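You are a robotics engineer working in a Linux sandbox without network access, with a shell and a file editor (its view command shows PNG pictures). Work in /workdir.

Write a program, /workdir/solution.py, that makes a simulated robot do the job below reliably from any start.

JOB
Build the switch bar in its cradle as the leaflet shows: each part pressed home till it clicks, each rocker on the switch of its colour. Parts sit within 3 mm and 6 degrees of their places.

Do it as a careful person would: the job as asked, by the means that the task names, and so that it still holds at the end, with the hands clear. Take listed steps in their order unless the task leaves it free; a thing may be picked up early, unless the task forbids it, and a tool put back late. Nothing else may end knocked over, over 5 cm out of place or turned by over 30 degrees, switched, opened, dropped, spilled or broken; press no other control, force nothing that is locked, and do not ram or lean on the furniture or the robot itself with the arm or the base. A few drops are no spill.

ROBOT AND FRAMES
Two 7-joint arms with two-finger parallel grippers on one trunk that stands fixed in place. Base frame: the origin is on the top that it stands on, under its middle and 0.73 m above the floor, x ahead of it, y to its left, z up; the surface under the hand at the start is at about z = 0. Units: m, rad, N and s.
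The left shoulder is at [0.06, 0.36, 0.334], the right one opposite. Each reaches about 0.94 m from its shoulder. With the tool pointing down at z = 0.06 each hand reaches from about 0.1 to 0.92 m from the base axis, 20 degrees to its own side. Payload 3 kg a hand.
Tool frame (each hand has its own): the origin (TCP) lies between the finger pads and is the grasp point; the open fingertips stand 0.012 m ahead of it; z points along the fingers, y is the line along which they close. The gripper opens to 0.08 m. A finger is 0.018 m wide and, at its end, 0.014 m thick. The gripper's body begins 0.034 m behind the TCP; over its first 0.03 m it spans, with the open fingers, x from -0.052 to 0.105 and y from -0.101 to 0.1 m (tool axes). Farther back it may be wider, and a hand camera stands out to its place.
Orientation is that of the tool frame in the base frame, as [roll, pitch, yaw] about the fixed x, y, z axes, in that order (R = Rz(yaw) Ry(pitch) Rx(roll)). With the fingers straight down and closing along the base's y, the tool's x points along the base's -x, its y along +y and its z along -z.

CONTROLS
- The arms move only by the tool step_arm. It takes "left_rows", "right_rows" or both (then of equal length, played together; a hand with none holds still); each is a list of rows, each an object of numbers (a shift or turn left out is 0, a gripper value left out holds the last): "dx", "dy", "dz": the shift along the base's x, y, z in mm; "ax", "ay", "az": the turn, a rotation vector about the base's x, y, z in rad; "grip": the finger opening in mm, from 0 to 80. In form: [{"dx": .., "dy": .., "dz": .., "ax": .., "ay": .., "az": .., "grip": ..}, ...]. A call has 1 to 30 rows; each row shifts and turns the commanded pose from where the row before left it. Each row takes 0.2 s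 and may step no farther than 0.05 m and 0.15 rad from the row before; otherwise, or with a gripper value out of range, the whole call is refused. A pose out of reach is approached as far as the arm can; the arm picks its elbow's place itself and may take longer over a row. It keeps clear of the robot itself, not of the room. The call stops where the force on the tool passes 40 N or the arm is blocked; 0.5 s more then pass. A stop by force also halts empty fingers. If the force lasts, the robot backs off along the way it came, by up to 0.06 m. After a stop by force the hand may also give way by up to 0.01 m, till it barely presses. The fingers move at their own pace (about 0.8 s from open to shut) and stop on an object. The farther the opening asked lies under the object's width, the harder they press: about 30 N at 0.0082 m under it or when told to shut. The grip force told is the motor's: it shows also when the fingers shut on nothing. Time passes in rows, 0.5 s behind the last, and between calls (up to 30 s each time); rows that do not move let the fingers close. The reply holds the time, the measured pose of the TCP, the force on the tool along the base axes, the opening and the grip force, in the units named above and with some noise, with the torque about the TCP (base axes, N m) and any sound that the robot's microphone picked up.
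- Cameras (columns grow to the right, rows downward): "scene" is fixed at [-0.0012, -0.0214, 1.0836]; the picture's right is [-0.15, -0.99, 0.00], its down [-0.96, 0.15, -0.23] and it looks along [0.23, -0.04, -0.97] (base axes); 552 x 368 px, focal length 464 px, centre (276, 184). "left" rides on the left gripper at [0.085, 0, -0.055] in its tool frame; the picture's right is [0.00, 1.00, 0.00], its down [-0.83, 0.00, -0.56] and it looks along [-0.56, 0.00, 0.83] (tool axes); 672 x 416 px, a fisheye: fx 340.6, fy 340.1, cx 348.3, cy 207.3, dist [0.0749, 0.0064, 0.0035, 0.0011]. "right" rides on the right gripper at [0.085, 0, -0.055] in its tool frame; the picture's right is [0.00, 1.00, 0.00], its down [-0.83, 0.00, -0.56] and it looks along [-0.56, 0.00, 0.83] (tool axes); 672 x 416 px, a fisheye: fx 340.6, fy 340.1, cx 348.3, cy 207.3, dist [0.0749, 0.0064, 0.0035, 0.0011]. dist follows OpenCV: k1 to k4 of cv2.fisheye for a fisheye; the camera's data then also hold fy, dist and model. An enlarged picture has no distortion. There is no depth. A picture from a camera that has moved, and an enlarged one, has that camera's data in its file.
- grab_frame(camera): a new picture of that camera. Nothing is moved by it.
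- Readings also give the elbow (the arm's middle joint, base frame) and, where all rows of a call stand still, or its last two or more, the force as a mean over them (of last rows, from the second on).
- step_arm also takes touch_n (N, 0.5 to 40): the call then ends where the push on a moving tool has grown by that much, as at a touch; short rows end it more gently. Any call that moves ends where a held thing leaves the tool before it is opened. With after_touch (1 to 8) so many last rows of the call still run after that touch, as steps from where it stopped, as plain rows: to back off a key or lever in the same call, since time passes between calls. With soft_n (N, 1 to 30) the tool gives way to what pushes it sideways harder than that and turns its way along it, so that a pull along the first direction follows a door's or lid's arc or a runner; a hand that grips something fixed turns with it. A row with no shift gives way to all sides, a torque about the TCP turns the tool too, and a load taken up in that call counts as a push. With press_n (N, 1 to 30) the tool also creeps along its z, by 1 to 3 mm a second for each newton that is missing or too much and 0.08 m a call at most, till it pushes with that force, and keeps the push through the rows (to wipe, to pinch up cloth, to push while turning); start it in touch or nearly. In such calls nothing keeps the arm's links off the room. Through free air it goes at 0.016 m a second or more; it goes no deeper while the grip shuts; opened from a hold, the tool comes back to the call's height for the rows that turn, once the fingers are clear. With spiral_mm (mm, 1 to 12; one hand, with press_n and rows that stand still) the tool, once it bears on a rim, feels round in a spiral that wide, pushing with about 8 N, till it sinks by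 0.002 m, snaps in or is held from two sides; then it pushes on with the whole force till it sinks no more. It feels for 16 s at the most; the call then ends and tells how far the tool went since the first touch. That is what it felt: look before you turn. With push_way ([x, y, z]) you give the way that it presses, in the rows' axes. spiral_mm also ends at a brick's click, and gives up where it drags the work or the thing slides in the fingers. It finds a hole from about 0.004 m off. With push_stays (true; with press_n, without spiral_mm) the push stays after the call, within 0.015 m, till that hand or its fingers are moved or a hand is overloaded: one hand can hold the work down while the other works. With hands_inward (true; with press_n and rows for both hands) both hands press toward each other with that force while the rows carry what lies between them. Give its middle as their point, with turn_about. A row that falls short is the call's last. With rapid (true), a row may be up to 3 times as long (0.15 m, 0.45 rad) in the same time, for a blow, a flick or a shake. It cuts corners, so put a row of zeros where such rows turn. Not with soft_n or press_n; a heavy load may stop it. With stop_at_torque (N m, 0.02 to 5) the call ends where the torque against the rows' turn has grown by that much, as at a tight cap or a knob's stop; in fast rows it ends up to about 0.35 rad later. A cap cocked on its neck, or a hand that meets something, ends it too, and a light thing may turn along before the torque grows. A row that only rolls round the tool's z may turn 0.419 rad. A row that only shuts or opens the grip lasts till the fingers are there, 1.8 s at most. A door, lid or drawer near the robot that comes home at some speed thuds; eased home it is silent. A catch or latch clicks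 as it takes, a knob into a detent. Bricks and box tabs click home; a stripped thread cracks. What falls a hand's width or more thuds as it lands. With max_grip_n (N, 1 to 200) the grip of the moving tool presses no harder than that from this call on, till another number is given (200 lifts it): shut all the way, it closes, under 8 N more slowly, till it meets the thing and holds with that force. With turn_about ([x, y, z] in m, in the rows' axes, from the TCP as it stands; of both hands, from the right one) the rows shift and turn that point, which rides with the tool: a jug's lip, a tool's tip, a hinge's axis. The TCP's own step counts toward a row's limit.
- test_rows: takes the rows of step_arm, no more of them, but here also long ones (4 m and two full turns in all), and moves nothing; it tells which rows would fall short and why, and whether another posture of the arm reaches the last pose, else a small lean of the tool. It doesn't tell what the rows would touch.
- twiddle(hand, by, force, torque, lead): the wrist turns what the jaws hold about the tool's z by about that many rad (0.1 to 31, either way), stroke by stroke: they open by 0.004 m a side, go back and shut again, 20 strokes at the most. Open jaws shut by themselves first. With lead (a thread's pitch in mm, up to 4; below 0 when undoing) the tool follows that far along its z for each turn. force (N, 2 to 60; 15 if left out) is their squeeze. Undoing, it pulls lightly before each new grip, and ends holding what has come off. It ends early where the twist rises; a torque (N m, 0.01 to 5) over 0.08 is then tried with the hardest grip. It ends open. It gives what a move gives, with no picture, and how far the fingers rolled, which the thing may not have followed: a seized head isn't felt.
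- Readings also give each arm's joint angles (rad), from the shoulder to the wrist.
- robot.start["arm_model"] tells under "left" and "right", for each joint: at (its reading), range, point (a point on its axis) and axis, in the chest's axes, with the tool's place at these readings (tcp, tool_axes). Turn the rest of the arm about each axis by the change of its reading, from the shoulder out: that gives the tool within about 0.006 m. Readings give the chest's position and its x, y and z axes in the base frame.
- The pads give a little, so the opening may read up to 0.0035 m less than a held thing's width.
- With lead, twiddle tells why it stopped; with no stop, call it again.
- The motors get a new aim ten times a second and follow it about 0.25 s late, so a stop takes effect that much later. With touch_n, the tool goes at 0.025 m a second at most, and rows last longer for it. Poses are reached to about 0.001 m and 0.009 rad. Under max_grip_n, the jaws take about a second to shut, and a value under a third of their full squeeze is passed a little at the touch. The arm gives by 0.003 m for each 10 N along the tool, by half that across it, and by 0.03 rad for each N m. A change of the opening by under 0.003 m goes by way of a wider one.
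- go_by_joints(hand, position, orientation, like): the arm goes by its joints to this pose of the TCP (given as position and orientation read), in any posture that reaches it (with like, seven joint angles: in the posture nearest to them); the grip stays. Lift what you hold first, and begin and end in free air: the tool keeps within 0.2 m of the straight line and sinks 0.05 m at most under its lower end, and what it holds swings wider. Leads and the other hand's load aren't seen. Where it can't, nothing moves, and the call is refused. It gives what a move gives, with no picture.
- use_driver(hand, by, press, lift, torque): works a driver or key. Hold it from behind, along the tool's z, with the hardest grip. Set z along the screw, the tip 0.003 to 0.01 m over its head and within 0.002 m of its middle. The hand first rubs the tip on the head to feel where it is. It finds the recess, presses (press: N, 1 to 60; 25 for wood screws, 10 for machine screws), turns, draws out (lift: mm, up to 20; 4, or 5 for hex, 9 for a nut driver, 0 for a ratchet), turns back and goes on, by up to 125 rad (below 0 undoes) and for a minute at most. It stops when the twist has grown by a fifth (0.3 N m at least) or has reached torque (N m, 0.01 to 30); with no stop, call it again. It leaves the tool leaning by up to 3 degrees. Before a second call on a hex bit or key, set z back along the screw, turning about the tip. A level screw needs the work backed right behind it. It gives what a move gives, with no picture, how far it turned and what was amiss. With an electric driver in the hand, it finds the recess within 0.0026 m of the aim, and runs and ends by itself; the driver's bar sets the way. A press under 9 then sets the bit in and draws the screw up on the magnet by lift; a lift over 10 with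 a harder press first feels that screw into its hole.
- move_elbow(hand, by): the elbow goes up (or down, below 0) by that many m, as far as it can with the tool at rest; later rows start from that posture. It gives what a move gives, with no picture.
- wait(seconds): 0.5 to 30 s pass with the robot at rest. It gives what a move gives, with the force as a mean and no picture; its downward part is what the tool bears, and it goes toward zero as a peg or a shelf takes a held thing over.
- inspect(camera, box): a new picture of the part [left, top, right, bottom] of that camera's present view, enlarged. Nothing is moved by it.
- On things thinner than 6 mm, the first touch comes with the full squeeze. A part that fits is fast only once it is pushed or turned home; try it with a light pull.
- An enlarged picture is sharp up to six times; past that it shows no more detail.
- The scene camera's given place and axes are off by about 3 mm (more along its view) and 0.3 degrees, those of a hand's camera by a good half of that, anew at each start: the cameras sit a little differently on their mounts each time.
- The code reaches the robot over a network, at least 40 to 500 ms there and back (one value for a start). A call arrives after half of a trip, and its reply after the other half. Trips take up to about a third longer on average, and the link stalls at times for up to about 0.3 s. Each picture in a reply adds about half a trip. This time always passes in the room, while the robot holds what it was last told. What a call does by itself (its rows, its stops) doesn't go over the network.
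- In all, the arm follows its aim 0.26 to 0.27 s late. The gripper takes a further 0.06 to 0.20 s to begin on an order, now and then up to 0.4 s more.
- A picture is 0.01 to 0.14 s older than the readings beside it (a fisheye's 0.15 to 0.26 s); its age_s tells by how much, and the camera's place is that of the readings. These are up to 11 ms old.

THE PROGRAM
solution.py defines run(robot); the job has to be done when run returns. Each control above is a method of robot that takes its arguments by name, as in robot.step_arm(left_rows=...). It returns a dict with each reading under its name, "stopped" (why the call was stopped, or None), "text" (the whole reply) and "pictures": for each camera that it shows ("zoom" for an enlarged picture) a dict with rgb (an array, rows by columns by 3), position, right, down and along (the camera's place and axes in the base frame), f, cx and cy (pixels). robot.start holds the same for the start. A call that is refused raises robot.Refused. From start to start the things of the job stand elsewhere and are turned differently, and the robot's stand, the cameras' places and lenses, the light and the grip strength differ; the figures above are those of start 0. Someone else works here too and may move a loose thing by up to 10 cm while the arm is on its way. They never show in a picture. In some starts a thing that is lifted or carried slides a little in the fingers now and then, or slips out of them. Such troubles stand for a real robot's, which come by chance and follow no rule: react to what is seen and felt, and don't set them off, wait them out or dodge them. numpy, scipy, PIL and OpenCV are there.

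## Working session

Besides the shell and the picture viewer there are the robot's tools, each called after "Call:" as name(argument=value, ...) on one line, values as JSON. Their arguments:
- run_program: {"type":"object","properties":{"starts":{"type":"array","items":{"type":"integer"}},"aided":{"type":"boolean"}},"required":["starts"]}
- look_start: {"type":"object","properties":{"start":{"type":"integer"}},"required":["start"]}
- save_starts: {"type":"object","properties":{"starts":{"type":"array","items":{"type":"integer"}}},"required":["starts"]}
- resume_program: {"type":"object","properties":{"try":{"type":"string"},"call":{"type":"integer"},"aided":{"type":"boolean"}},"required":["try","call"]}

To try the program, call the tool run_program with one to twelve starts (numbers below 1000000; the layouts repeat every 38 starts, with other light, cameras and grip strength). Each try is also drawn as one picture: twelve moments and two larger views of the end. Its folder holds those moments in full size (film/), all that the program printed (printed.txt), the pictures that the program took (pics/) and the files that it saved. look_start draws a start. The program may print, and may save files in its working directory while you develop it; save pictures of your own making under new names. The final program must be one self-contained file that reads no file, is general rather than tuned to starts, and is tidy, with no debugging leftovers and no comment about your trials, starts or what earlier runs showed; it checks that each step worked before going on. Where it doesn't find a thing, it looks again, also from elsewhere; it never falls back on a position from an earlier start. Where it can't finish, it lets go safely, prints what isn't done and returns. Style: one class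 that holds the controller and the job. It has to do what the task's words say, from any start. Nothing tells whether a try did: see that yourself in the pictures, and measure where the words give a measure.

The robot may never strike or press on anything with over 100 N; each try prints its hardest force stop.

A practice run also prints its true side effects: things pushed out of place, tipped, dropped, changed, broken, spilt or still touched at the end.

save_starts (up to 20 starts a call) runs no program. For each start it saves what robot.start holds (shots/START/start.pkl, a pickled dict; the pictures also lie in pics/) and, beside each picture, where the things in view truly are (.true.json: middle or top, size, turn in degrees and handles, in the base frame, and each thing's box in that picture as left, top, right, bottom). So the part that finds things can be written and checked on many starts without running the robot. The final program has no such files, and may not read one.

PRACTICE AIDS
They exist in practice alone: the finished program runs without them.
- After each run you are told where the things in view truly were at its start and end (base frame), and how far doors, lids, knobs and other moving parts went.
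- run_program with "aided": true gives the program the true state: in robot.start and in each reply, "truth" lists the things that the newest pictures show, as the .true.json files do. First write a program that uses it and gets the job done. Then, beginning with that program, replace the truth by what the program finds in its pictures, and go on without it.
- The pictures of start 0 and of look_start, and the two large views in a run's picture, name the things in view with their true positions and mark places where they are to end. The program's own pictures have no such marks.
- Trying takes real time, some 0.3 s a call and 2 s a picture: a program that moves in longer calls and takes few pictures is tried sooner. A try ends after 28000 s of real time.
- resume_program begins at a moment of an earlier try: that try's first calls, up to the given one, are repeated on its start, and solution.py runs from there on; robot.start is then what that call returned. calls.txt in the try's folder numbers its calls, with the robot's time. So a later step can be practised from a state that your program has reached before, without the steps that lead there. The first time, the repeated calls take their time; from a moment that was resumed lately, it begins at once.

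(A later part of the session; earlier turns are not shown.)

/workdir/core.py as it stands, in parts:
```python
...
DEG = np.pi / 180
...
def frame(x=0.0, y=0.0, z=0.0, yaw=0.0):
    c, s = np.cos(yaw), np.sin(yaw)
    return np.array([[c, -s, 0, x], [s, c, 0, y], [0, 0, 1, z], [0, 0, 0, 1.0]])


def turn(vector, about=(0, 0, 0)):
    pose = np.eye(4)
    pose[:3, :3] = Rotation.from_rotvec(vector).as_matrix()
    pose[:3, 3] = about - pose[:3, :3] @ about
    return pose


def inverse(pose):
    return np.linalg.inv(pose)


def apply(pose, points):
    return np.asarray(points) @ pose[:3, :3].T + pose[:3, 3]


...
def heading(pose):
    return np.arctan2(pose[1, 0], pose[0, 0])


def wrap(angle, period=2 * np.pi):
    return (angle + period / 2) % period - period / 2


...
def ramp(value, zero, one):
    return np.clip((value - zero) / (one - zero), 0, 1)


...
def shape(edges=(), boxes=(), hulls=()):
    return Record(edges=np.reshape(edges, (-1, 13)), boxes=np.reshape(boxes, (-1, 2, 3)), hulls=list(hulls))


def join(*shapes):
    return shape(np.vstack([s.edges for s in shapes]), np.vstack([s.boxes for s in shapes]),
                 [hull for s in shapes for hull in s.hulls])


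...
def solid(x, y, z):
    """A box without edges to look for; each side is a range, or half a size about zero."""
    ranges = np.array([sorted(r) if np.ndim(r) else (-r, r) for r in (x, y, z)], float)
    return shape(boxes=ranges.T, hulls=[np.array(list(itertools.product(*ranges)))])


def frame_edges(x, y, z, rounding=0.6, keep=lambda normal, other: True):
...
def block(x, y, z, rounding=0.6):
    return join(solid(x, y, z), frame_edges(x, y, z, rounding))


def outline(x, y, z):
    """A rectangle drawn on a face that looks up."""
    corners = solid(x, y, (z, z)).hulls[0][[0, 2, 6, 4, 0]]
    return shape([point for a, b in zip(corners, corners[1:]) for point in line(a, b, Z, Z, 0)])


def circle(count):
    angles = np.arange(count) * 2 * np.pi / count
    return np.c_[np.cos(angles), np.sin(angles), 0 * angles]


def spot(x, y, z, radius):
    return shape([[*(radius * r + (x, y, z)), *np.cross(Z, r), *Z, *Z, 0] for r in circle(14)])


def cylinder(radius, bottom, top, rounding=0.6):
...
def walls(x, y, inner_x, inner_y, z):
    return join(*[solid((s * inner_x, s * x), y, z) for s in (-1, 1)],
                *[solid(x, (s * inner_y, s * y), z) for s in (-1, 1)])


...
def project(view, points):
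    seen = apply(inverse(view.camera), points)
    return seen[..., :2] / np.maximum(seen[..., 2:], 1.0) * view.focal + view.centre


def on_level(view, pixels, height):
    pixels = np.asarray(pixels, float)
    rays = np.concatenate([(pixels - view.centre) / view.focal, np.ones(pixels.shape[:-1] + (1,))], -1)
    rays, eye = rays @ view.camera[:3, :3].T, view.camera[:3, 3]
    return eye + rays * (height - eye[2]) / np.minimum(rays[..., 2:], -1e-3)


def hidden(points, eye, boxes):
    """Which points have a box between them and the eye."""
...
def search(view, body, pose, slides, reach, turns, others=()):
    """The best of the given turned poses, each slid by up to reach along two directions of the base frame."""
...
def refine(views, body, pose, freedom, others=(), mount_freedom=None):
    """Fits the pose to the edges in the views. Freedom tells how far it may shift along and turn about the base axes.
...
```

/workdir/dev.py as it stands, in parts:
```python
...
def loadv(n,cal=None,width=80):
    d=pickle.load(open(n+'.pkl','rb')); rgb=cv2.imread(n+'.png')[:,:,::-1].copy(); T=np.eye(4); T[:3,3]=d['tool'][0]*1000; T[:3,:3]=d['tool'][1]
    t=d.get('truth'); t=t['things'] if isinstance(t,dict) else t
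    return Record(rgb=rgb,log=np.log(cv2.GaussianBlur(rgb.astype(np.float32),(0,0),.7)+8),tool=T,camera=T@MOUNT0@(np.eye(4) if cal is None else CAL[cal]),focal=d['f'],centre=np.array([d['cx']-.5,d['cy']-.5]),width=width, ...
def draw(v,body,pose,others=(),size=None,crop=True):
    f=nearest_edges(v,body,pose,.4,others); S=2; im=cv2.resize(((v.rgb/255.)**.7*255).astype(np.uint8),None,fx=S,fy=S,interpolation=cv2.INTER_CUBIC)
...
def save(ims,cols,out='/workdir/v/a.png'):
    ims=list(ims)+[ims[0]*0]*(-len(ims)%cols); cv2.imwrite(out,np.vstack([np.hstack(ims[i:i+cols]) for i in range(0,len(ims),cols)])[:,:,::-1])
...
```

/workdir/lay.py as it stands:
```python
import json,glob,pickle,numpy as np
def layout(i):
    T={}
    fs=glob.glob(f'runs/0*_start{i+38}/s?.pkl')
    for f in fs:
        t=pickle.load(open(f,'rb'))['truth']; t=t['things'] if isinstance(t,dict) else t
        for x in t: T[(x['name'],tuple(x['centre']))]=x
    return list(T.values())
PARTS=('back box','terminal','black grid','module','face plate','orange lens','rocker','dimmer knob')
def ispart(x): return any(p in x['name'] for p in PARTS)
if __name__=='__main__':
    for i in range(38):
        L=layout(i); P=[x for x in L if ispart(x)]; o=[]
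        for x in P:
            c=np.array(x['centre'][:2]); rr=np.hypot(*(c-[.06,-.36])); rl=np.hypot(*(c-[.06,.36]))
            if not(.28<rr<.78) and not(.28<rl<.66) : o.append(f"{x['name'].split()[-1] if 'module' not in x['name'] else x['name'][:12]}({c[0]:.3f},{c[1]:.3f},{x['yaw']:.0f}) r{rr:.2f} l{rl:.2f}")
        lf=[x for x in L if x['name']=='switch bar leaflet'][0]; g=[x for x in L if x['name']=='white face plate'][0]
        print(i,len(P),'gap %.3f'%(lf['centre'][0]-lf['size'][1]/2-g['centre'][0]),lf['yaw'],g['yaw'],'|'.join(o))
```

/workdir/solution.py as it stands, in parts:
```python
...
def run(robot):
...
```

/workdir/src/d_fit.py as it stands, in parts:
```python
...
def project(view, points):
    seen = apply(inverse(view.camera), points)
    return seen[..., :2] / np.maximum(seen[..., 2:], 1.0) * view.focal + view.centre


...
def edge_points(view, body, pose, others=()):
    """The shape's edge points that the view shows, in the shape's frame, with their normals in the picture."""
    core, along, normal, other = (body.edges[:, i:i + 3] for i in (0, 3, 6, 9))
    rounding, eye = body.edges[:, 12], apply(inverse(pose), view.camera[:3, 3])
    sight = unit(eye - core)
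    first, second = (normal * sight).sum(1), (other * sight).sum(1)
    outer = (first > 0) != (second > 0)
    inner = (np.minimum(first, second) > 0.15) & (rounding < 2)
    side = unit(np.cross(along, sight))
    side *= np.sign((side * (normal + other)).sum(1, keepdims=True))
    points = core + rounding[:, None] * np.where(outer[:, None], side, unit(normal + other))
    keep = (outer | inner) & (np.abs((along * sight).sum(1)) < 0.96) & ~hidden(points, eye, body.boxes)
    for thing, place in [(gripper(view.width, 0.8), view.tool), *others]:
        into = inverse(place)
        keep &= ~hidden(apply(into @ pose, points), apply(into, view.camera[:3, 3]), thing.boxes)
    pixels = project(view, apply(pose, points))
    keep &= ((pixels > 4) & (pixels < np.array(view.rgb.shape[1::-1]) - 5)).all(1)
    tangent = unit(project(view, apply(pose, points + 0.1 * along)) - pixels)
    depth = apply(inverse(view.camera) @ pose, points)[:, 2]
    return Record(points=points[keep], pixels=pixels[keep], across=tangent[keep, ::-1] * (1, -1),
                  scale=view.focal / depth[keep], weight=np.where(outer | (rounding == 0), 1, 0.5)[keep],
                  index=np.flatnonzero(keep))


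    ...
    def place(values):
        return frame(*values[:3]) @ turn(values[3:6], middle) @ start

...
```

View /workdir/v/a.png

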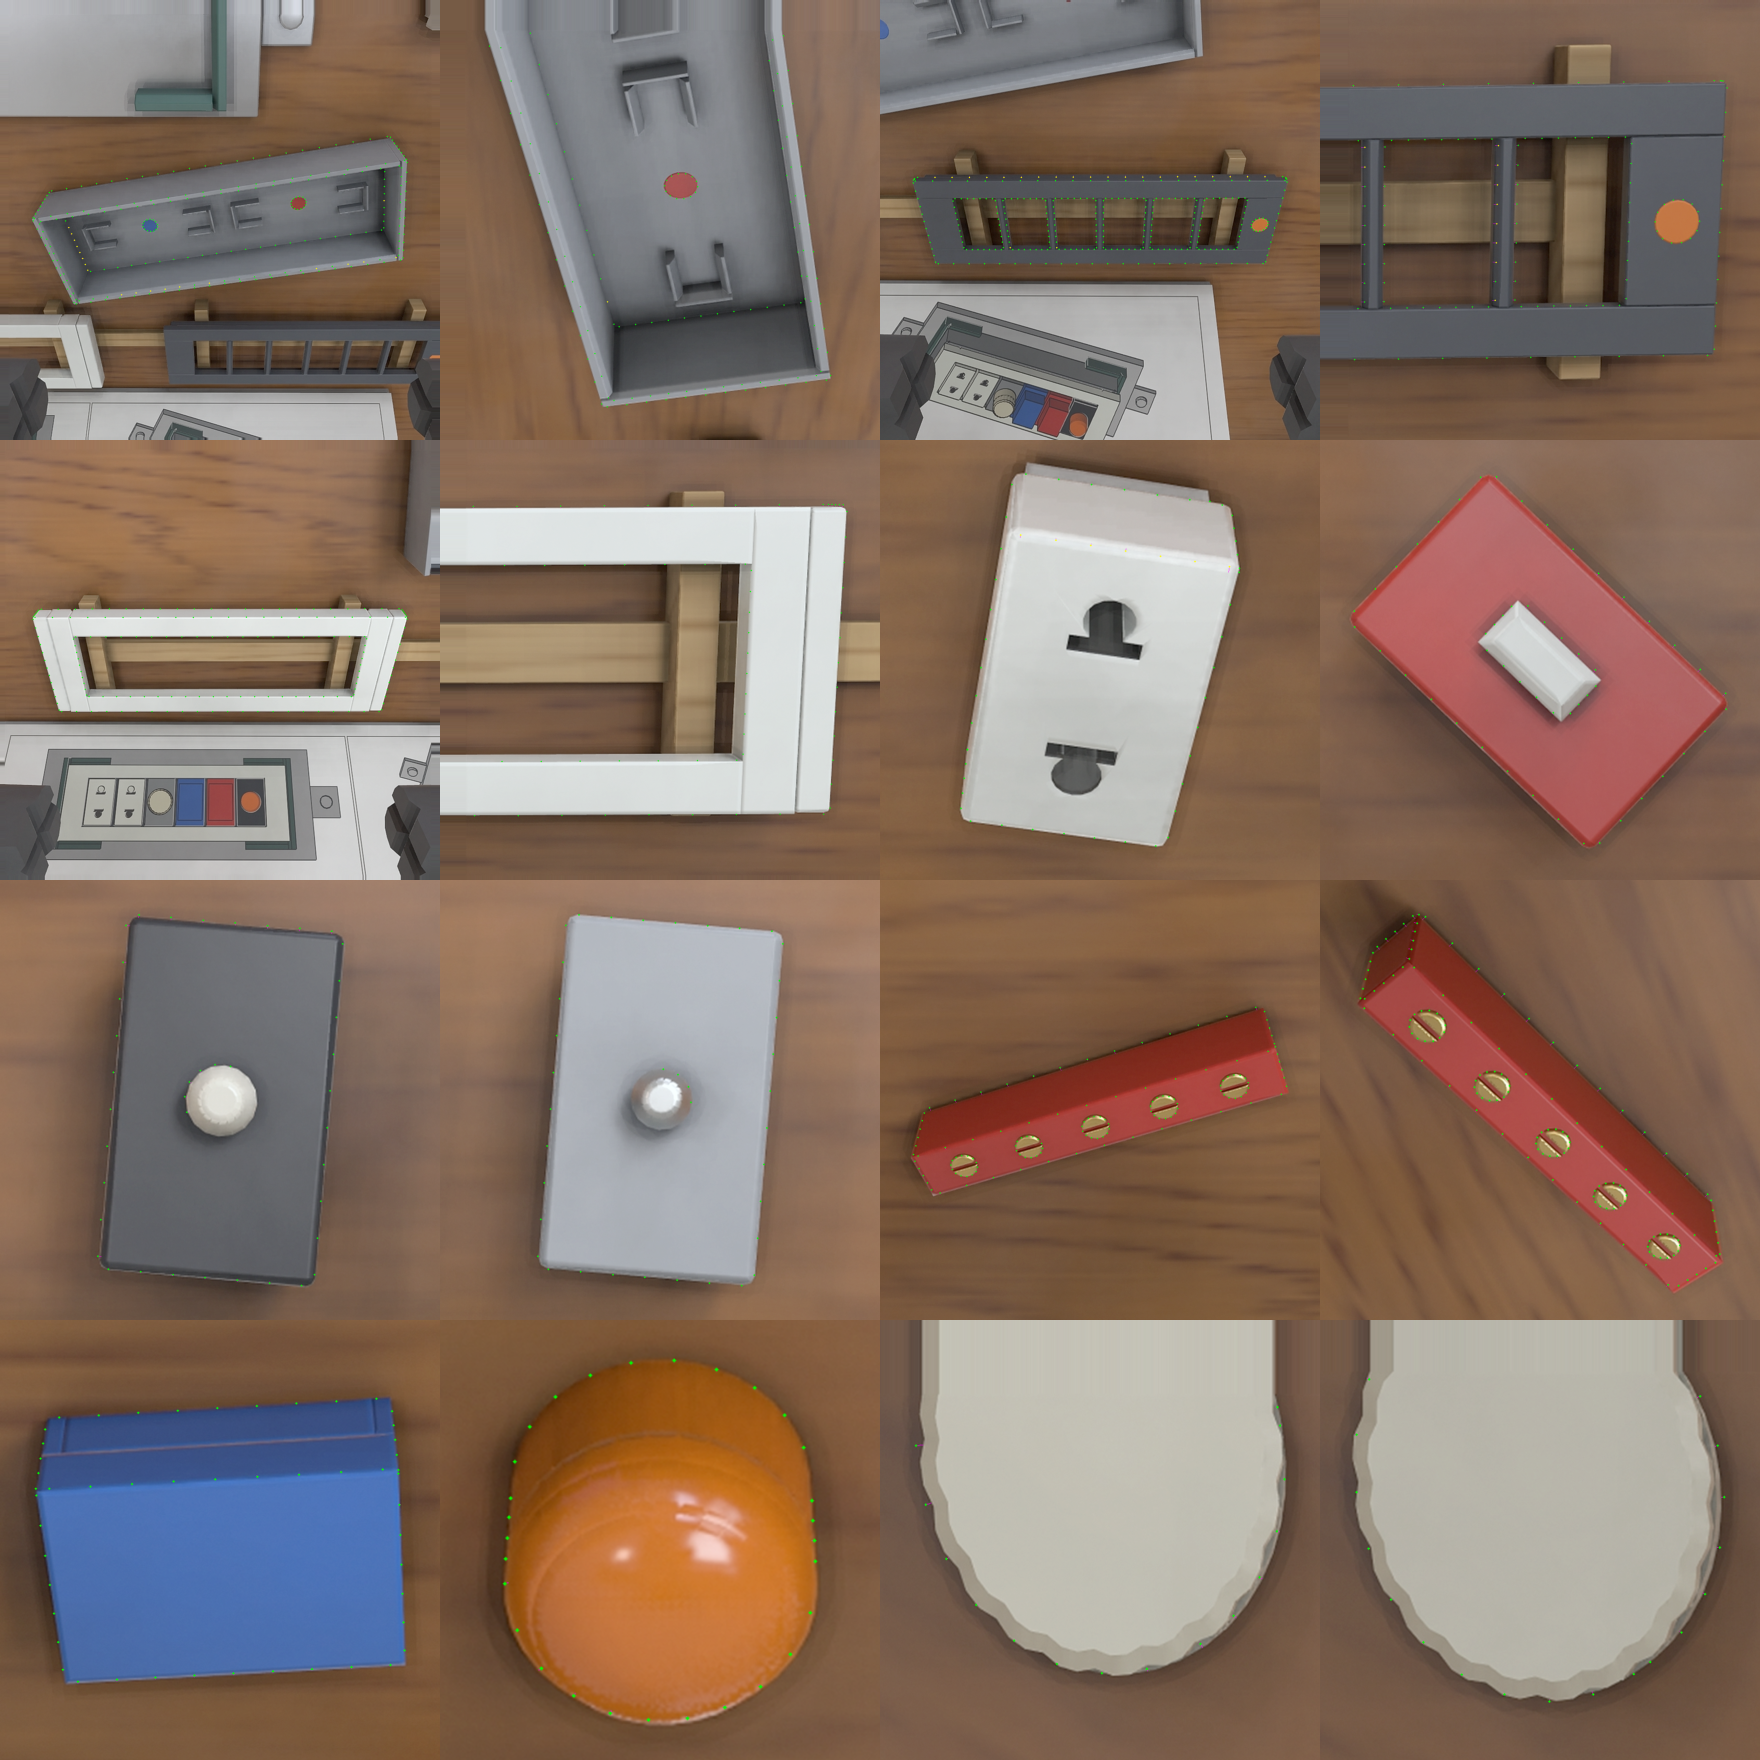

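```bash
cd /workdir; python3 - <<'E'
from lay import *
import collections
D=collections.defaultdict(list)
for i in range(38):
    for x in layout(i):
        if not ispart(x): D[x['name']].append(x['centre'][:2]+x['size']+[x['foot_top_z'][1]])
for k,v in D.items(): v=np.array(v); print(k,len(v),'x',v[:,0].min(),v[:,0].max(),'y',v[:,1].min(),v[:,1].max(),'size',v[0,2:])
E
cat > src/c_parts.py <<'E'

def gripper(width, margin=0.0):
    """The gripper at this opening, in the tool's frame."""
    half, m = width / 2, margin
    fingers = [solid(x + m, (s * (half + inner - m), s * (half + outer + m)), (top, bottom + m))
               for s in (-1, 1) for x, inner, outer, top, bottom in
               ((9, 0, 14.5, -5.5, 12.3), (10, 7, 20, -12, -5.5), (10.5, 11, 25, -20, -12), (10.5, 12, 28, -34, -20))]
    return join(*fingers, solid(26, 101, (-110, -34)), solid((-52, 0), 45, (-110, -42)))


def cradle_shape():
    pieces = [block(107.7, 41.7, (0, 8.1), 0.5), solid(132, 12, (0, 7))]
    for s in (-1, 1):
        end = (s * 87.6, s * 93.6), 34.6, (8.1, 20.3)
        pieces += [solid(*end), frame_edges(*end, 0.4, lambda a, b: (a + b)[2] <= 0 or (a + b)[0] * s >= 0)]
        for t in (-1, 1):
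            side = (s * 54.9, s * 87.6), (t * 28.6, t * 34.6), (8.1, 20.3)
            pieces += [solid(*side), frame_edges(*side, 0.4, lambda a, b: (a + b)[0] * s <= 0 and (
                (a + b)[2] <= 0 or (a + b)[1] * t >= 0))]
    return join(*pieces)


def box_shape():
    return join(frame_edges(87, 28, (0, 26.3), 0.4), walls(87, 28, 84, 25, (0, 26)), solid(87, 28, (0, 3)),
                outline(84.6, 25.9, 26.3), outline(83.8, 25, 3.2), spot(-40, 0, 3.2, 4), spot(40, 0, 3.2, 4))


def grid_shape():
    return join(frame_edges(87, 25.1, (5.1, 9), 0.4), walls(87, 25, 70, 15, (5, 9)), spot(-79, 0, 9, 4),
                *[solid((x - 2, x + 2), 15, (5, 9)) for x in range(-48, 49, 24)],
                *[outline((x - 10.2, x + 10.2), 15.4, 9) for x in range(-60, 61, 24)],
                *[solid(83, (s * 21, s * 24.5), (0, 5)) for s in (-1, 1)])


def plate_shape():
    return join(frame_edges(88.9, 29.1, (0, 9), 0.5), walls(89, 29, 71.6, 18.6, (0, 9)), outline(71.6, 18.6, 9))


def module_shape(*peg):
    foot = frame_edges(9.6, 14.8, (2.5, 9), 0.3, lambda a, b: (a + b)[2] == 0)
    return join(block(11, 18, (9, 21.1), 1.0), solid(9.6, 14.8, (0, 9)), foot, *peg)


def strip_shape():
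    return join(block(32, 4.5, (0, 15), 0.6), *[spot(x, 0, 15.3, 2.25) for x in range(-24, 25, 12)])


def part(name, kind, body, colour, seat, marks=(), tone=None, period=np.pi):
    """seat: its place along the bar and its height in the cradle. marks: points and their colours. tone: how much
    brighter than the table a colourless part is, as a logarithm. period: the turn that leaves it the same."""
    corners = np.vstack(body.hulls)
    low, high = corners.min(0), corners.max(0)
    return Record(name=name, kind=kind, body=body, colour=colour, seat=frame(seat[0], 0, seat[1]), marks=marks,
                  tone=tone, period=period, size=high - low, middle=(low + high) / 2, pose=None, home=False)


def leaflet_parts():
    """The parts in the order of the leaflet. The bar's x runs from the robot's left to its right."""
    switch, rocker = module_shape(block(3.1, 6, (20, 25.6), 0.9)), block(9.7, 14, (0, 11), 0.7)
    lever, holes = [((0, 0, 25.6), "plain")], [((0, y, 21), "dark") for y in (-8, 8)]
    screws = [((x, y, 15.3), "brass") for x in (-24, 0, 24) for y in (-1.2, 1.2)]
    return [
        part("back box", "box", box_shape(), "plain", (0, 8), [((-40, 0, 3), "red"), ((40, 0, 3), "blue")], 0.4,
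             2 * np.pi),
        part("red strip", "strip", strip_shape(), "red", (-40, 11), screws),
        part("blue strip", "strip", strip_shape(), "blue", (40, 11), screws),
        part("grid", "grid", grid_shape(), "plain", (0, 29), [((-79, 0, 9), "warm")], 0.0, 2 * np.pi),
        part("pilot", "module", module_shape(cylinder(3.4, 21, 27.6, 2.8)), "plain", (-60, 29), tone=-0.3),
        part("red switch", "module", switch, "red", (-36, 29), lever),
        part("blue switch", "module", switch, "blue", (-12, 29), lever),
        part("dimmer", "module", module_shape(cylinder(3, 21, 28.7, 2.5)), "plain", (12, 29), tone=0.45),
        part("first outlet", "module", module_shape(), "plain", (36, 29), holes, 0.9),
        part("second outlet", "module", module_shape(), "plain", (60, 29), holes, 0.9),
        part("face plate", "plate", plate_shape(), "plain", (0, 38), tone=1.0),
        part("lens", "cap", cylinder(8, 0, 14, 5.6), "orange", (-60, 50), period=0),
        part("red rocker", "cap", rocker, "red", (-36, 50)),
        part("blue rocker", "cap", rocker, "blue", (-12, 50)),
        part("knob", "cap", cylinder(9.9, 0, 15.1, 0.5), "plain", (12, 50), tone=0.75, period=0),
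    ]

E
cat > src/e_colour.py <<'E'

# ---------------------------------------------------------------- finding parts by colour and outline

WOOD = np.array([0.45, -0.41])


def chroma(view):
    return np.dstack([view.log[..., 0] - view.log[..., 1], view.log[..., 2] - view.log[..., 1]])


def colour_cast(views):
    """How far the table's colour in these pictures lies from that of wood in white light."""
    tints = np.vstack([chroma(view)[::4, ::4].reshape(-1, 2) for view in views])
    return np.median(tints[np.linalg.norm(tints - WOOD, axis=1) < 0.28], axis=0) - WOOD


def colour_maps(view, cast):
    """For each colour, how likely each pixel has it; also each pixel's brightness against the table round it."""
    a, b = cv2.GaussianBlur(chroma(view) - cast.astype(np.float32), (0, 0), 0.8).transpose(2, 0, 1)
    redness, warmth, light = a + 1.15 * b, a - b, view.log.mean(-1)
    wood = ramp(np.abs(redness), 0.3, 0.2) * ramp(warmth, 0.36, 0.52)
    span = 22 * view.focal / view.camera[2, 3]

    def table(values):
        small = cv2.resize(np.dstack([values * wood, wood + 1e-6]), None, fx=1 / 8, fy=1 / 8,
                           interpolation=cv2.INTER_AREA)
        near = cv2.GaussianBlur(small, (0, 0), span / 8) + 0.01 * small.mean((0, 1))
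        return cv2.resize(near[..., 0] / near[..., 1], values.shape[::-1])

    glow = np.exp(view.log[..., 0]) - np.exp(view.log[..., 2] - cast[1] + cast[0]).astype(np.float32)
    orange = np.maximum(ramp(glow / table(glow), 1.3, 1.7), ramp(warmth - table(warmth), 0.45, 0.75))
    orange *= ramp(redness, 0.45, 0.25) * ramp(a, 0.45, 0.6)
    return dict(wood=wood * (1 - orange), orange=orange, red=ramp(redness, 0.25, 0.45) * ramp(a, 0.25, 0.4),
                blue=ramp(warmth, -0.15, -0.35), warm=ramp(warmth, 0.4, 0.7), brass=ramp(redness, 0.15, -0.1) *
                ramp(warmth, 0, 0.25), plain=ramp(warmth, 0.55, 0.38) * ramp(warmth, -0.3, -0.15),
                green=ramp(a + 0.5 * b, -0.06, -0.16) * ramp(b, 0.25, 0.1), tone=light - table(light))


def silhouette(view, body, pose, size=None, origin=0, scale=1.0):
    mask = np.zeros(size or view.rgb.shape[:2], np.uint8)
    for hull in body.hulls:
        pixels = ((project(view, apply(pose, hull)) + 0.5) * scale - 0.5 - origin).clip(-2e4, 2e4)
        cv2.fillConvexPoly(mask, cv2.convexHull(np.rint(pixels * 16).astype(np.int32)), 1, shift=4)
    return mask


def sample(view, image, points):
    pixels = project(view, points).astype(np.float32).reshape(1, -1, 2)
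    return cv2.remap(image.astype(np.float32), pixels, None, cv2.INTER_LINEAR, borderMode=cv2.BORDER_REPLICATE)[0]

E
cat > t1.py <<'E'
from dev import *
ims=[]
def show(v,cast):
    M=colour_maps(v,cast); o=np.zeros(v.rgb.shape,np.float32)
    for k,c in dict(wood=(70,45,20),orange=(255,140,0),red=(255,0,0),blue=(0,60,255),plain=(170,170,170),green=(0,255,0)).items(): o+=M[k][...,None]*c
    return [cv2.resize(x[::-1,::-1].copy(),(450,450),interpolation=cv2.INTER_AREA) for x in (v.rgb,o.clip(0,255).astype(np.uint8))]
if __name__=='__main__':
  for s,t in ((38,3),(43,4),(47,3),(52,1),(56,3),(61,0),(66,3),(73,2)):
    D=glob.glob(f'runs/0*_start{s}')[0]; V=[loadv(f'{D}/s{i}') for i in range(6)]
    ims+=show(V[t],colour_cast(V[:4] if t<4 else V[4:]))
  save(ims,4)
E
time python3 t1.py
```

```text
brass lamp shell 54 x 0.255 0.405 y 0.195 0.395 size [0.029 0.035 0.025 0.025]
switch bar leaflet 38 x 0.589 0.65 y -0.207 0.107 size [0.42  0.193 0.265 0.265]
yellow bulb 17 x 0.385 0.435 y 0.41 0.61 size [0.045 0.045 0.073 0.077]
frame rest 7 x 0.48 0.49 y -0.074 -0.01 size [0.358 0.064 0.01  0.01 ]
red fuse 13 x 0.37 0.42 y 0.325 0.475 size [0.038 0.01  0.01  0.019]
blue fuse 15 x 0.42 0.42 y 0.425 0.475 size [0.038 0.01  0.01  0.019]
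black skirt ring 28 x 0.255 0.405 y 0.165 0.465 size [0.044 0.044 0.027 0.027]
test board leaflet 1 x 0.636 0.636 y 0.37 0.37 size [0.42  0.193 0.265 0.265]
yellow fuse 1 x 0.42 0.42 y 0.425 0.425 size [0.038 0.01  0.01  0.019]
real	0m5.177s
user	0m4.820s
sys	0m0.358s
```

View /workdir/v/a.png

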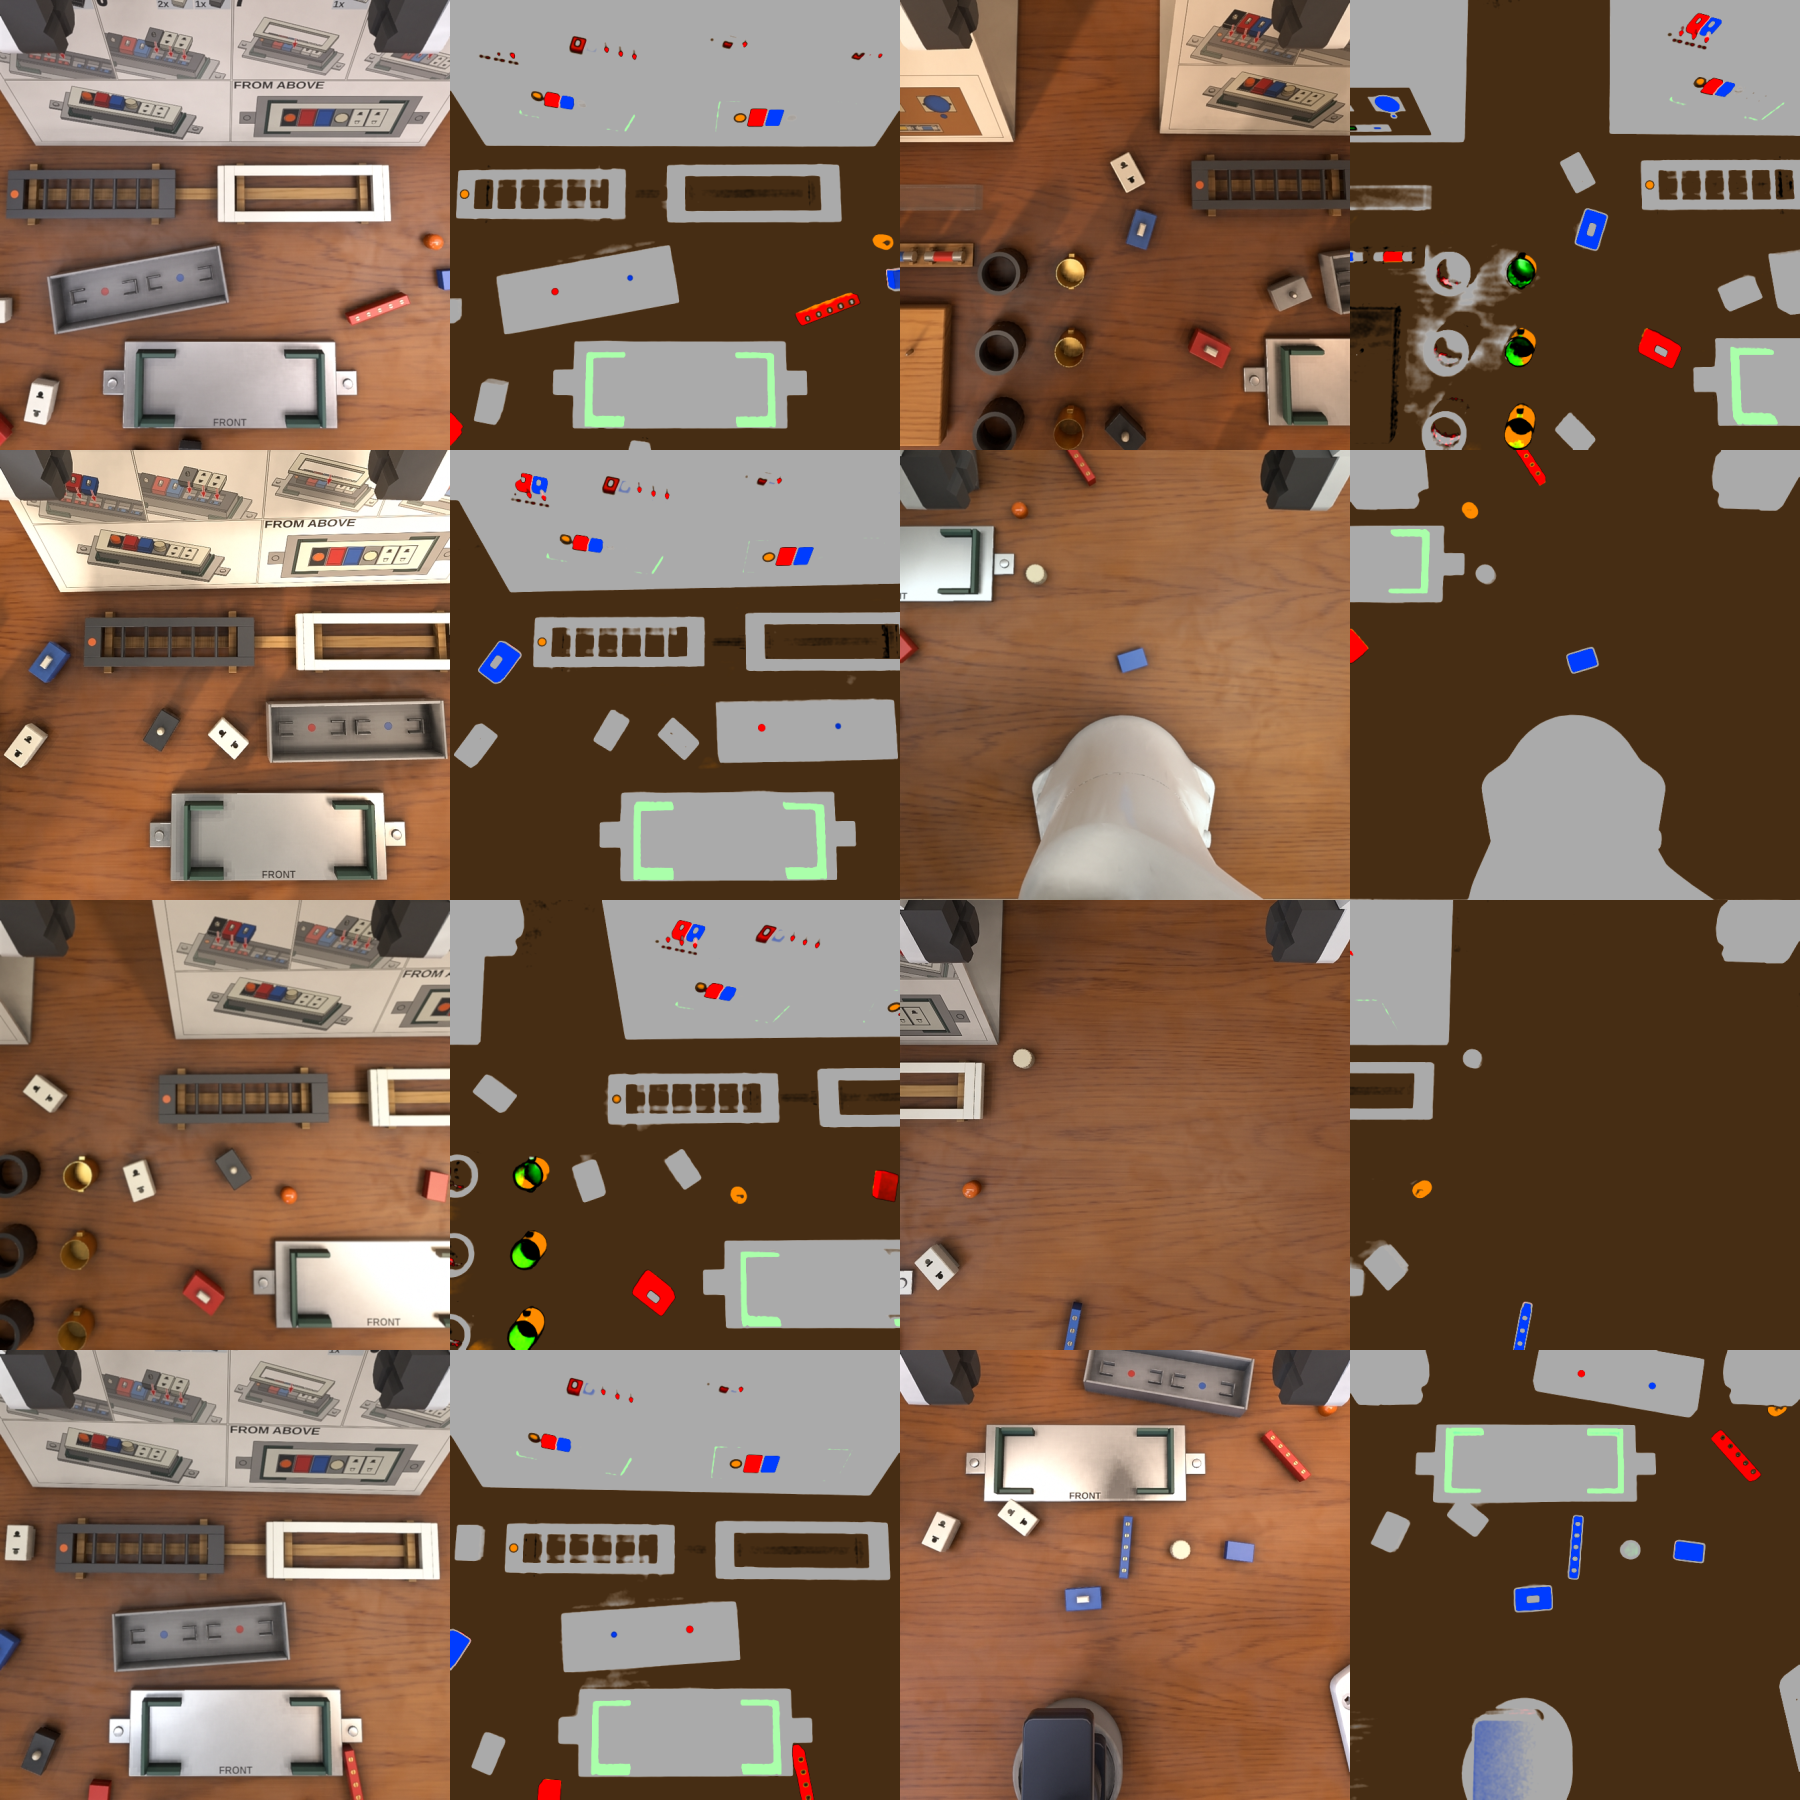

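```bash
cd /workdir; cat >> src/e_colour.py <<'E'

def grown(mask, pixels):
    return cv2.dilate(mask, cv2.getStructuringElement(cv2.MORPH_ELLIPSE, (2 * max(1, round(pixels)) + 1,) * 2))


def unhidden(view, others=()):
    """The pixels that neither the hand nor one of the other things covers."""
    mask = silhouette(view, shape(hulls=gripper(view.width, 1.5).hulls[:8]), view.tool)
    for body, pose in others:
        mask |= silhouette(view, body, pose)
    return 1 - mask


def outline_matches(view, thing, lies, near=None, radius=None):
    """Poses at which the thing's silhouette covers a patch of its colour, for each way that it may lie."""
    reach, height = np.linalg.norm(thing.size) / 2, apply(lies[0], thing.middle)[2]
    spot_seen = on_level(view, view.centre, height) if near is None else np.r_[near[:2], height]
    grain = max(0.9, reach / 36)
    scale = np.linalg.norm(spot_seen - view.camera[:3, 3]) / view.focal / grain
    own = np.where(unhidden(view), view.maps[thing.colour], 0.4).astype(np.float32)
    own = cv2.resize(own, None, fx=scale, fy=scale, interpolation=cv2.INTER_AREA)
    pad = int(1.15 * reach / grain + 6)
    if near is None:
        half = 45
        cells = itertools.product(*[range(half, n + half, 2 * half) for n in own.shape[::-1]])
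    else:
        half = int(radius / grain) + 1
        cells = [np.rint((project(view, spot_seen) + 0.5) * scale - 0.5).astype(int)]
    yaws = np.arange(0, 2 * np.pi, 2 * np.pi / (72 if reach > 30 else 32))
    turns = [frame(yaw=yaw) @ lie @ frame(*-thing.middle * (1, 1, 0)) for lie in lies
             for yaw in yaws[yaws <= max(thing.period - 0.01, 0) if abs(lie[2, 2]) > 0.99 else slice(None)]]
    found = []
    for cell in map(np.array, cells):
        patch = cv2.warpAffine(own, np.float32(np.c_[np.eye(2), half + pad - cell]), (2 * (half + pad) + 1,) * 2,
                               flags=cv2.INTER_NEAREST, borderValue=0.4)
        inner = own[max(cell[1] - half, 0):cell[1] + half + 1, max(cell[0] - half, 0):cell[0] + half + 1]
        if (inner > 0.6).sum() < 12:
            continue
        seed, scores, poses = on_level(view, (cell + 0.5) / scale - 0.5, height), [], []
        for turned in turns:
            poses.append(frame(*(seed - apply(turned, thing.middle))[:2]) @ turned)
            mask = silhouette(view, thing.body, poses[-1], (2 * pad + 1,) * 2, cell - pad, scale)
            ring = grown(mask, 3) - mask
            template = mask / max(mask.sum(), 1) - ring / max(ring.sum(), 1)
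            scores.append(cv2.matchTemplate(patch, template.astype(np.float32), cv2.TM_CCORR))
        best, which = np.max(scores, 0), np.argmax(scores, 0)
        for row, column in np.argwhere((best == ndimage.maximum_filter(best, 15)) & (best > 0.3)):
            shift = on_level(view, (cell + (column - half, row - half) + 0.5) / scale - 0.5, height) - seed
            found.append((best[row, column], frame(*shift) @ poses[which[row, column]]))
    return sorted(found, key=lambda match: -match[0])


def marks_seen(view, thing, pose):
    """How well the thing's dots, screws or holes show where they belong; a half for those out of sight."""
    if not thing.marks:
        return 1.0
    points = np.array([point for point, _ in thing.marks], float)
    world, eye = apply(pose, points), view.camera[:3, 3]
    tone = sample(view, view.maps["tone"], world)
    face = np.median(sample(view, view.maps["tone"], apply(pose, circle(8) * 7 + points.mean(0))))
    shown = [ramp(face - t, 0.1, 0.45) if colour == "dark" else sample(view, view.maps[colour], p)[0]
             for p, t, (_, colour) in zip(world, tone, thing.marks)]
    pixels = project(view, world)
    unseen = (hidden(points + 0.5 * Z, apply(inverse(pose), eye), thing.body.boxes) | (pixels < 0).any(1)
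              | (pixels >= view.rgb.shape[1::-1]).any(1) | (sample(view, unhidden(view), world) < 0.5))
    return np.where(unseen, 0.5, shown).mean()


def likeness(view, thing, pose, agreement):
    """How surely the picture shows this thing at this pose, from 0 to 1."""
    per_mm = view.focal / np.linalg.norm(pose[:3, 3] - view.camera[:3, 3])
    mask, free = silhouette(view, thing.body, pose), unhidden(view)
    inside, ring = (mask & free) > 0, ((grown(mask, 4 * per_mm) - grown(mask, per_mm)) & free) > 0
    corners = project(view, apply(pose, np.vstack(thing.body.hulls)))
    whole = ((corners > 0) & (corners < view.rgb.shape[1::-1])).all(1).mean() * inside.sum() / max(mask.sum(), 1)
    if inside.sum() < 20 or ring.sum() < 20:
        return 0.0
    own = view.maps[thing.colour]
    score = ramp(own[inside].mean() - 0.6 * own[ring].mean(), 0.1, 0.8) * (0.15 + 0.85 * agreement)
    score *= (0.6 + 0.4 * whole) * (0.4 + 0.6 * marks_seen(view, thing, pose))
    score *= 0.3 + 0.7 * ramp(view.maps["wood"][ring].mean(), 0, 0.5)
    if thing.tone is not None:
        tone = np.percentile(view.maps["tone"][inside], 70)
        score *= 0.2 + 0.8 * np.exp(-0.5 * ((tone - thing.tone) / 0.5) ** 2)
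    return score


def settle(view, thing, pose, others=()):
    """Brings a rough pose onto the picture's edges. Gives the likeness and the pose."""
    reach, middle = np.linalg.norm(thing.size) / 2, apply(pose, thing.middle)
    round_now = thing.period == 0 and abs(pose[2, 2]) > 0.99
    yaws = [0] if round_now else np.arange(-4, 5) * min(3 * DEG, 1.3 / reach)
    _, pose = search(view, thing.body, pose, (X, Y), 3 + reach / 25, [turn(Z * a, middle) @ pose for a in yaws], others)
    pose, agreement, _ = refine([view], thing.body, pose, [3, 3, 0, 0, 0, 0 if round_now else 0.1], others)
    if thing.period > np.pi:
        pose = max(pose, pose @ frame(yaw=np.pi), key=lambda p: marks_seen(view, thing, p))
    return likeness(view, thing, pose, agreement), pose


def sightings(views, thing, lies, most, near=None, radius=None):
    """The likeliest places of the thing in the views, best first, as likeness and pose."""
    rough = [(score, pose, view) for view in views for score, pose in outline_matches(view, thing, lies, near, radius)]
    rough.sort(key=lambda match: -match[0])
    return sorted((settle(view, thing, pose) for _, pose, view in rough[:most]), key=lambda match: -match[0])

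E
cat > t2.py <<'E'
from dev import *
import time,lay
NAMES={'back box':'grey back box','red strip':'red terminal strip','blue strip':'blue terminal strip','grid':'black grid','pilot':'black pilot module','red switch':'red switch module','blue switch':'blue switch module','dimmer':'grey dimmer module','first outlet':'white outlet module','second outlet':'white outlet module','face plate':'white face plate','lens':'orange lens','red rocker':'red rocker','blue rocker':'blue rocker','knob':'cream dimmer knob'}
def views(s):
    D=glob.glob(f'runs/0*_start{s}')[0]; V=[loadv(f'{D}/s{i}') for i in range(6)]
    for W in (V[:4],V[4:]):
        c=colour_cast(W)
        for v in W: v.maps=colour_maps(v,c)
    return V
if __name__=='__main__':
  cv2.setNumThreads(1)
  for s in map(int,sys.argv[1:]):
    t0=time.time(); V=views(s); L=lay.layout(s-38); o=[]; mn=1;worst=0
    for t in leaflet_parts():
        if t.name=='second outlet': continue
        S=sightings(V,t,[frame(z=10 if t.kind in('grid','plate') else 0)],12 if t.kind=='module' and t.colour=='plain' else 6)
        T=[x for x in L if x['name']==NAMES[t.name]]
        err=lambda p,x:(np.linalg.norm(p[:2,3]-np.array(x['centre'][:2])*1000),abs(wrap(heading(p)-x['yaw']*DEG,t.period))/DEG if t.period else 0)
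        good=[max([(sc,)+err(p,x) for sc,p in S if err(p,x)[0]<8]+[(0,0,0)]) for x in T]
        bad=max([(sc,tuple(p[:2,3].round())) for sc,p in S if min(err(p,x)[0] for x in T)>=8]+[(0,())])
        g=min(good); mn=min(mn,g[0]); worst=max(worst,g[1])
        if g[0]<.45 or bad[0]>g[0]-.25 or g[1]>4 or g[2]>3: o.append(f'{t.name} {np.array(g)} bad {bad[0]:.2f}{np.array(bad[1])}')
    print(s,f'{time.time()-t0:.0f}s min {mn:.2f} err {worst:.1f}',' | '.join(o),flush=True)
E
export OMP_NUM_THREADS=1 OPENBLAS_NUM_THREADS=1; python3 t2.py 38 39 40 & sleep 1; python3 t2.py 41 42 43; wait
```

```text
38 64s min 0.31 err 1.9 blue strip [0.31 0.82 0.28] bad 0.14[ 181. -195.] | grid [0.87 0.44 0.35] bad 0.71[487.  61.] | dimmer [0.89 1.51 0.14] bad 0.77[224. -18.]
41 67s min 0.47 err 2.8 dimmer [0.91 1.99 0.35] bad 0.71[203.  47.]
39 56s min 0.67 err 3.9 grid [0.78 2.93 0.01] bad 0.66[493. 123.]
42 56s min 0.59 err 4.2 grid [0.86 1.53 0.05] bad 0.73[491. 120.] | blue switch [0.95 4.16 0.18] bad 0.14[ 328. -270.] | dimmer [0.88 0.67 0.24] bad 0.81[205. 113.]
40 57s min 0.35 err 2.0 blue strip [0.35 1.43 0.16] bad 0.29[ 464. -303.] | grid [0.87 2.05 0.21] bad 0.76[481. 137.] | dimmer [0.87 1.51 0.65] bad 0.63[167. -67.]
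43 63s min 0.70 err 3.2 grid [0.81 1.28 0.13] bad 0.72[496.  61.]
```

```bash
cd /workdir; export OMP_NUM_THREADS=1 OPENBLAS_NUM_THREADS=1; python3 -c "
import cProfile,pstats,sys,runpy
sys.argv=['t2.py','38']
cProfile.run('runpy.run_path(\"t2.py\",run_name=\"__main__\")','/tmp/p')
pstats.Stats('/tmp/p').sort_stats('tottime').print_stats(12)" | cut -c1-150 | tail -20
```

```text
         5208139 function calls (5161351 primitive calls) in 74.593 seconds

   Ordered by: internal time
   List reduced from 2358 to 12 due to restriction <12>

   ncalls  tottime  percall  cumtime  percall filename:lineno(function)
    17823   32.004    0.002   32.004    0.002 {matchTemplate}
   191127    3.632    0.000    3.717    0.000 /workdir/core.py:32(apply)
       84    3.362    0.040   57.401    0.683 /workdir/core.py:426(outline_matches)
    74066    2.591    0.000    2.591    0.000 {method 'reduce' of 'numpy.ufunc' objects}
    18183    2.371    0.000   14.005    0.001 /workdir/core.py:401(silhouette)
    84975    2.052    0.000    8.298    0.000 /workdir/core.py:223(project)
     1230    2.013    0.002    5.335    0.004 /workdir/core.py:268(edge_strength)
    18027    1.842    0.000    1.842    0.000 {dilate}
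      102    1.167    0.011    8.546    0.084 /workdir/core.py:283(search)
     1230    1.084    0.001    1.084    0.001 {built-in method scipy.ndimage._nd_image.correlate1d}
   198076    0.995    0.000    0.995    0.000 {method 'astype' of 'numpy.ndarray' objects}
```

```bash
cd /workdir; python3 - <<'E'
s=open('src/e_colour.py').read()
a=s.index('def outline_matches'); b=s.index('def marks_seen')
s=s[:a]+'''def outline_matches(view, thing, lies, near=None, radius=None):
    """Poses at which the thing's silhouette covers a patch of its colour, near a place or anywhere in the view."""
    reach, height = np.linalg.norm(thing.size) / 2, apply(lies[0], thing.middle)[2]
    aim = on_level(view, view.centre, height) if near is None else np.r_[near[:2], height]
    grain = max(2.0, reach / 28) if near is None else max(0.9, reach / 45)
    scale = np.linalg.norm(aim - view.camera[:3, 3]) / view.focal / grain
    own = np.where(view.free, view.maps[thing.colour], 0.4).astype(np.float32)
    own = cv2.resize(own, None, fx=scale, fy=scale, interpolation=cv2.INTER_AREA)
    pad, half = int(1.15 * reach / grain + 5), max(own.shape) // 2 if near is None else int(radius / grain) + 1
    cell = np.rint((project(view, aim) + 0.5) * scale - 0.5) if near is not None else np.array(own.shape[::-1]) // 2
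    patch = cv2.warpAffine(own, np.float32(np.c_[np.eye(2), half + pad - cell]), (2 * (half + pad) + 1,) * 2,
                           flags=cv2.INTER_NEAREST, borderValue=0.4)
    seed, scores, poses = on_level(view, (cell + 0.5) / scale - 0.5, height), [], []
    count = (36 if reach > 30 else 16) * (1 if near is None else 2)
    for lie in lies:
        period = min(thing.period, np.pi) if abs(lie[2, 2]) > 0.99 else 2 * np.pi
        for yaw in np.arange(0, max(period - 0.01, 0.01), 2 * np.pi / count):
            turned = frame(yaw=yaw) @ lie
            poses.append(frame(*(seed - apply(turned, thing.middle))[:2]) @ turned)
            mask = silhouette(view, thing.body, poses[-1], (2 * pad + 1,) * 2, cell - pad, scale)
            ring = grown(mask, 2.5) - mask
            template = mask / max(mask.sum(), 1) - ring / max(ring.sum(), 1)
            scores.append(cv2.matchTemplate(patch, template.astype(np.float32), cv2.TM_CCORR))
    best, which, found = np.max(scores, 0), np.argmax(scores, 0), []
    for row, column in np.argwhere((best == ndimage.maximum_filter(best, 15)) & (best > 0.2)):
        shift = on_level(view, (cell + (column - half, row - half) + 0.5) / scale - 0.5, height) - seed
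        found.append((best[row, column], frame(*shift) @ poses[which[row, column]]))
    return sorted(found, key=lambda match: -match[0])


'''+s[b:]
s=s.replace("(sample(view, unhidden(view), world) < 0.5)","(sample(view, view.free, world) < 0.5)")
s=s.replace("mask, free = silhouette(view, thing.body, pose), unhidden(view)","mask, free = silhouette(view, thing.body, pose), view.free")
s=s.replace("((tone - thing.tone) / 0.5)","((tone - thing.tone) / 0.42)")
a=s.index('def sightings')
s=s[:a]+'''def sighting(view, thing, lies, near, radius):
    """The likeness and pose of the thing's best match in the view near a place."""
    rough = [match for lie in lies for match in outline_matches(view, thing, [lie], near, radius)[:1]]
    rough = [pose for score, pose in rough if score > max(match[0] for match in rough) - 0.2]
    return max([settle(view, thing, pose) for pose in rough] + [(0.0, None)], key=lambda match: match[0])


def sightings(views, thing, lies, most):
    """The likeliest places of the thing anywhere in the views, best first, as likeness and pose."""
    rough = [(score, pose, view) for view in views for score, pose in outline_matches(view, thing, lies)]
    rough.sort(key=lambda match: -match[0])
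    found = [sighting(view, thing, lies, apply(pose, thing.middle), 9) for _, pose, view in rough[:most]]
    return sorted((match for match in found if match[0] > 0), key=lambda match: -match[0])

'''
open('src/e_colour.py','w').write(s)
s=open('src/d_fit.py').read()
s=s.replace("seen = apply(inverse(view.camera), points)\n","seen = (points - view.camera[:3, 3]) @ view.camera[:3, :3]\n")
s=s.replace("[(gripper(view.width, 0.8), view.tool), *others]","[(view.gripper, view.tool), *others]")
open('src/d_fit.py','w').write(s)
s=open('dev.py').read()
s=s.replace("    return Record(rgb=rgb,","    v=Record(gripper=gripper(width,.8),rgb=rgb,").replace("truth=t,name=n)\n","truth=t,name=n); v.free=unhidden(v); return v\n")
open('dev.py','w').write(s)
s=open('t2.py').read()
s=s.replace("o=[]; mn=1;worst=0","o=[]; mn=1;worst=0;ALL=[]").replace("        g=min(good);","        ALL+=[(sc,t.name,p,min(err(p,x) for x in T)) for sc,p in S]\n        g=min(good);")
s=s.replace("g[0]<.45 or bad[0]>g[0]-.25 or g[1]>4 or g[2]>3","g[0]<.45 or bad[0]>g[0]-.08 or g[1]>5 or g[2]>3")
open('t2.py','w').write(s)
E
cat > t1.py <<'E'
from t2 import *
P=leaflet_parts(); t=P[2]; ims=[]
for s in (38,40):
    V=views(s); x=[x for x in lay.layout(s-38) if x['name']==NAMES[t.name]][0]
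    for v in V:
        u=project(v,np.array(x['centre'])*1000)
        if u.min()>0 and u.max()<672:
            sc,p=sighting(v,t,[frame()],np.array(x['centre'])*1000,9); 
            if p is None: continue
            m=silhouette(v,t.body,p)>0; print(s,sc,marks_seen(v,t,p),refine([v],t.body,p,[3,3,0,0,0,.1])[1],v.maps['blue'][m].mean()); ims.append(draw(v,t.body,p,size=400))
save(ims,4)
E
export OMP_NUM_THREADS=1 OPENBLAS_NUM_THREADS=1; python3 t1.py; python3 t2.py 38 39 & sleep 1; python3 t2.py 41 42; wait
```

```text
38 0.30919755588746556 0.22752433 0.9626087110439917 0.51669395
38 0.28642722871103043 0.21034797 0.9772797548095058 0.48858237
40 0.35428821327687054 0.047592074 0.9648077970396887 0.6967588
38 22s min 0.31 err 1.9 blue strip [0.31 0.82 0.28] bad 0.09[174. -72.]
41 22s min 0.47 err 2.7 
39 21s min 0.66 err 3.8 
42 22s min 0.59 err 4.2 
```

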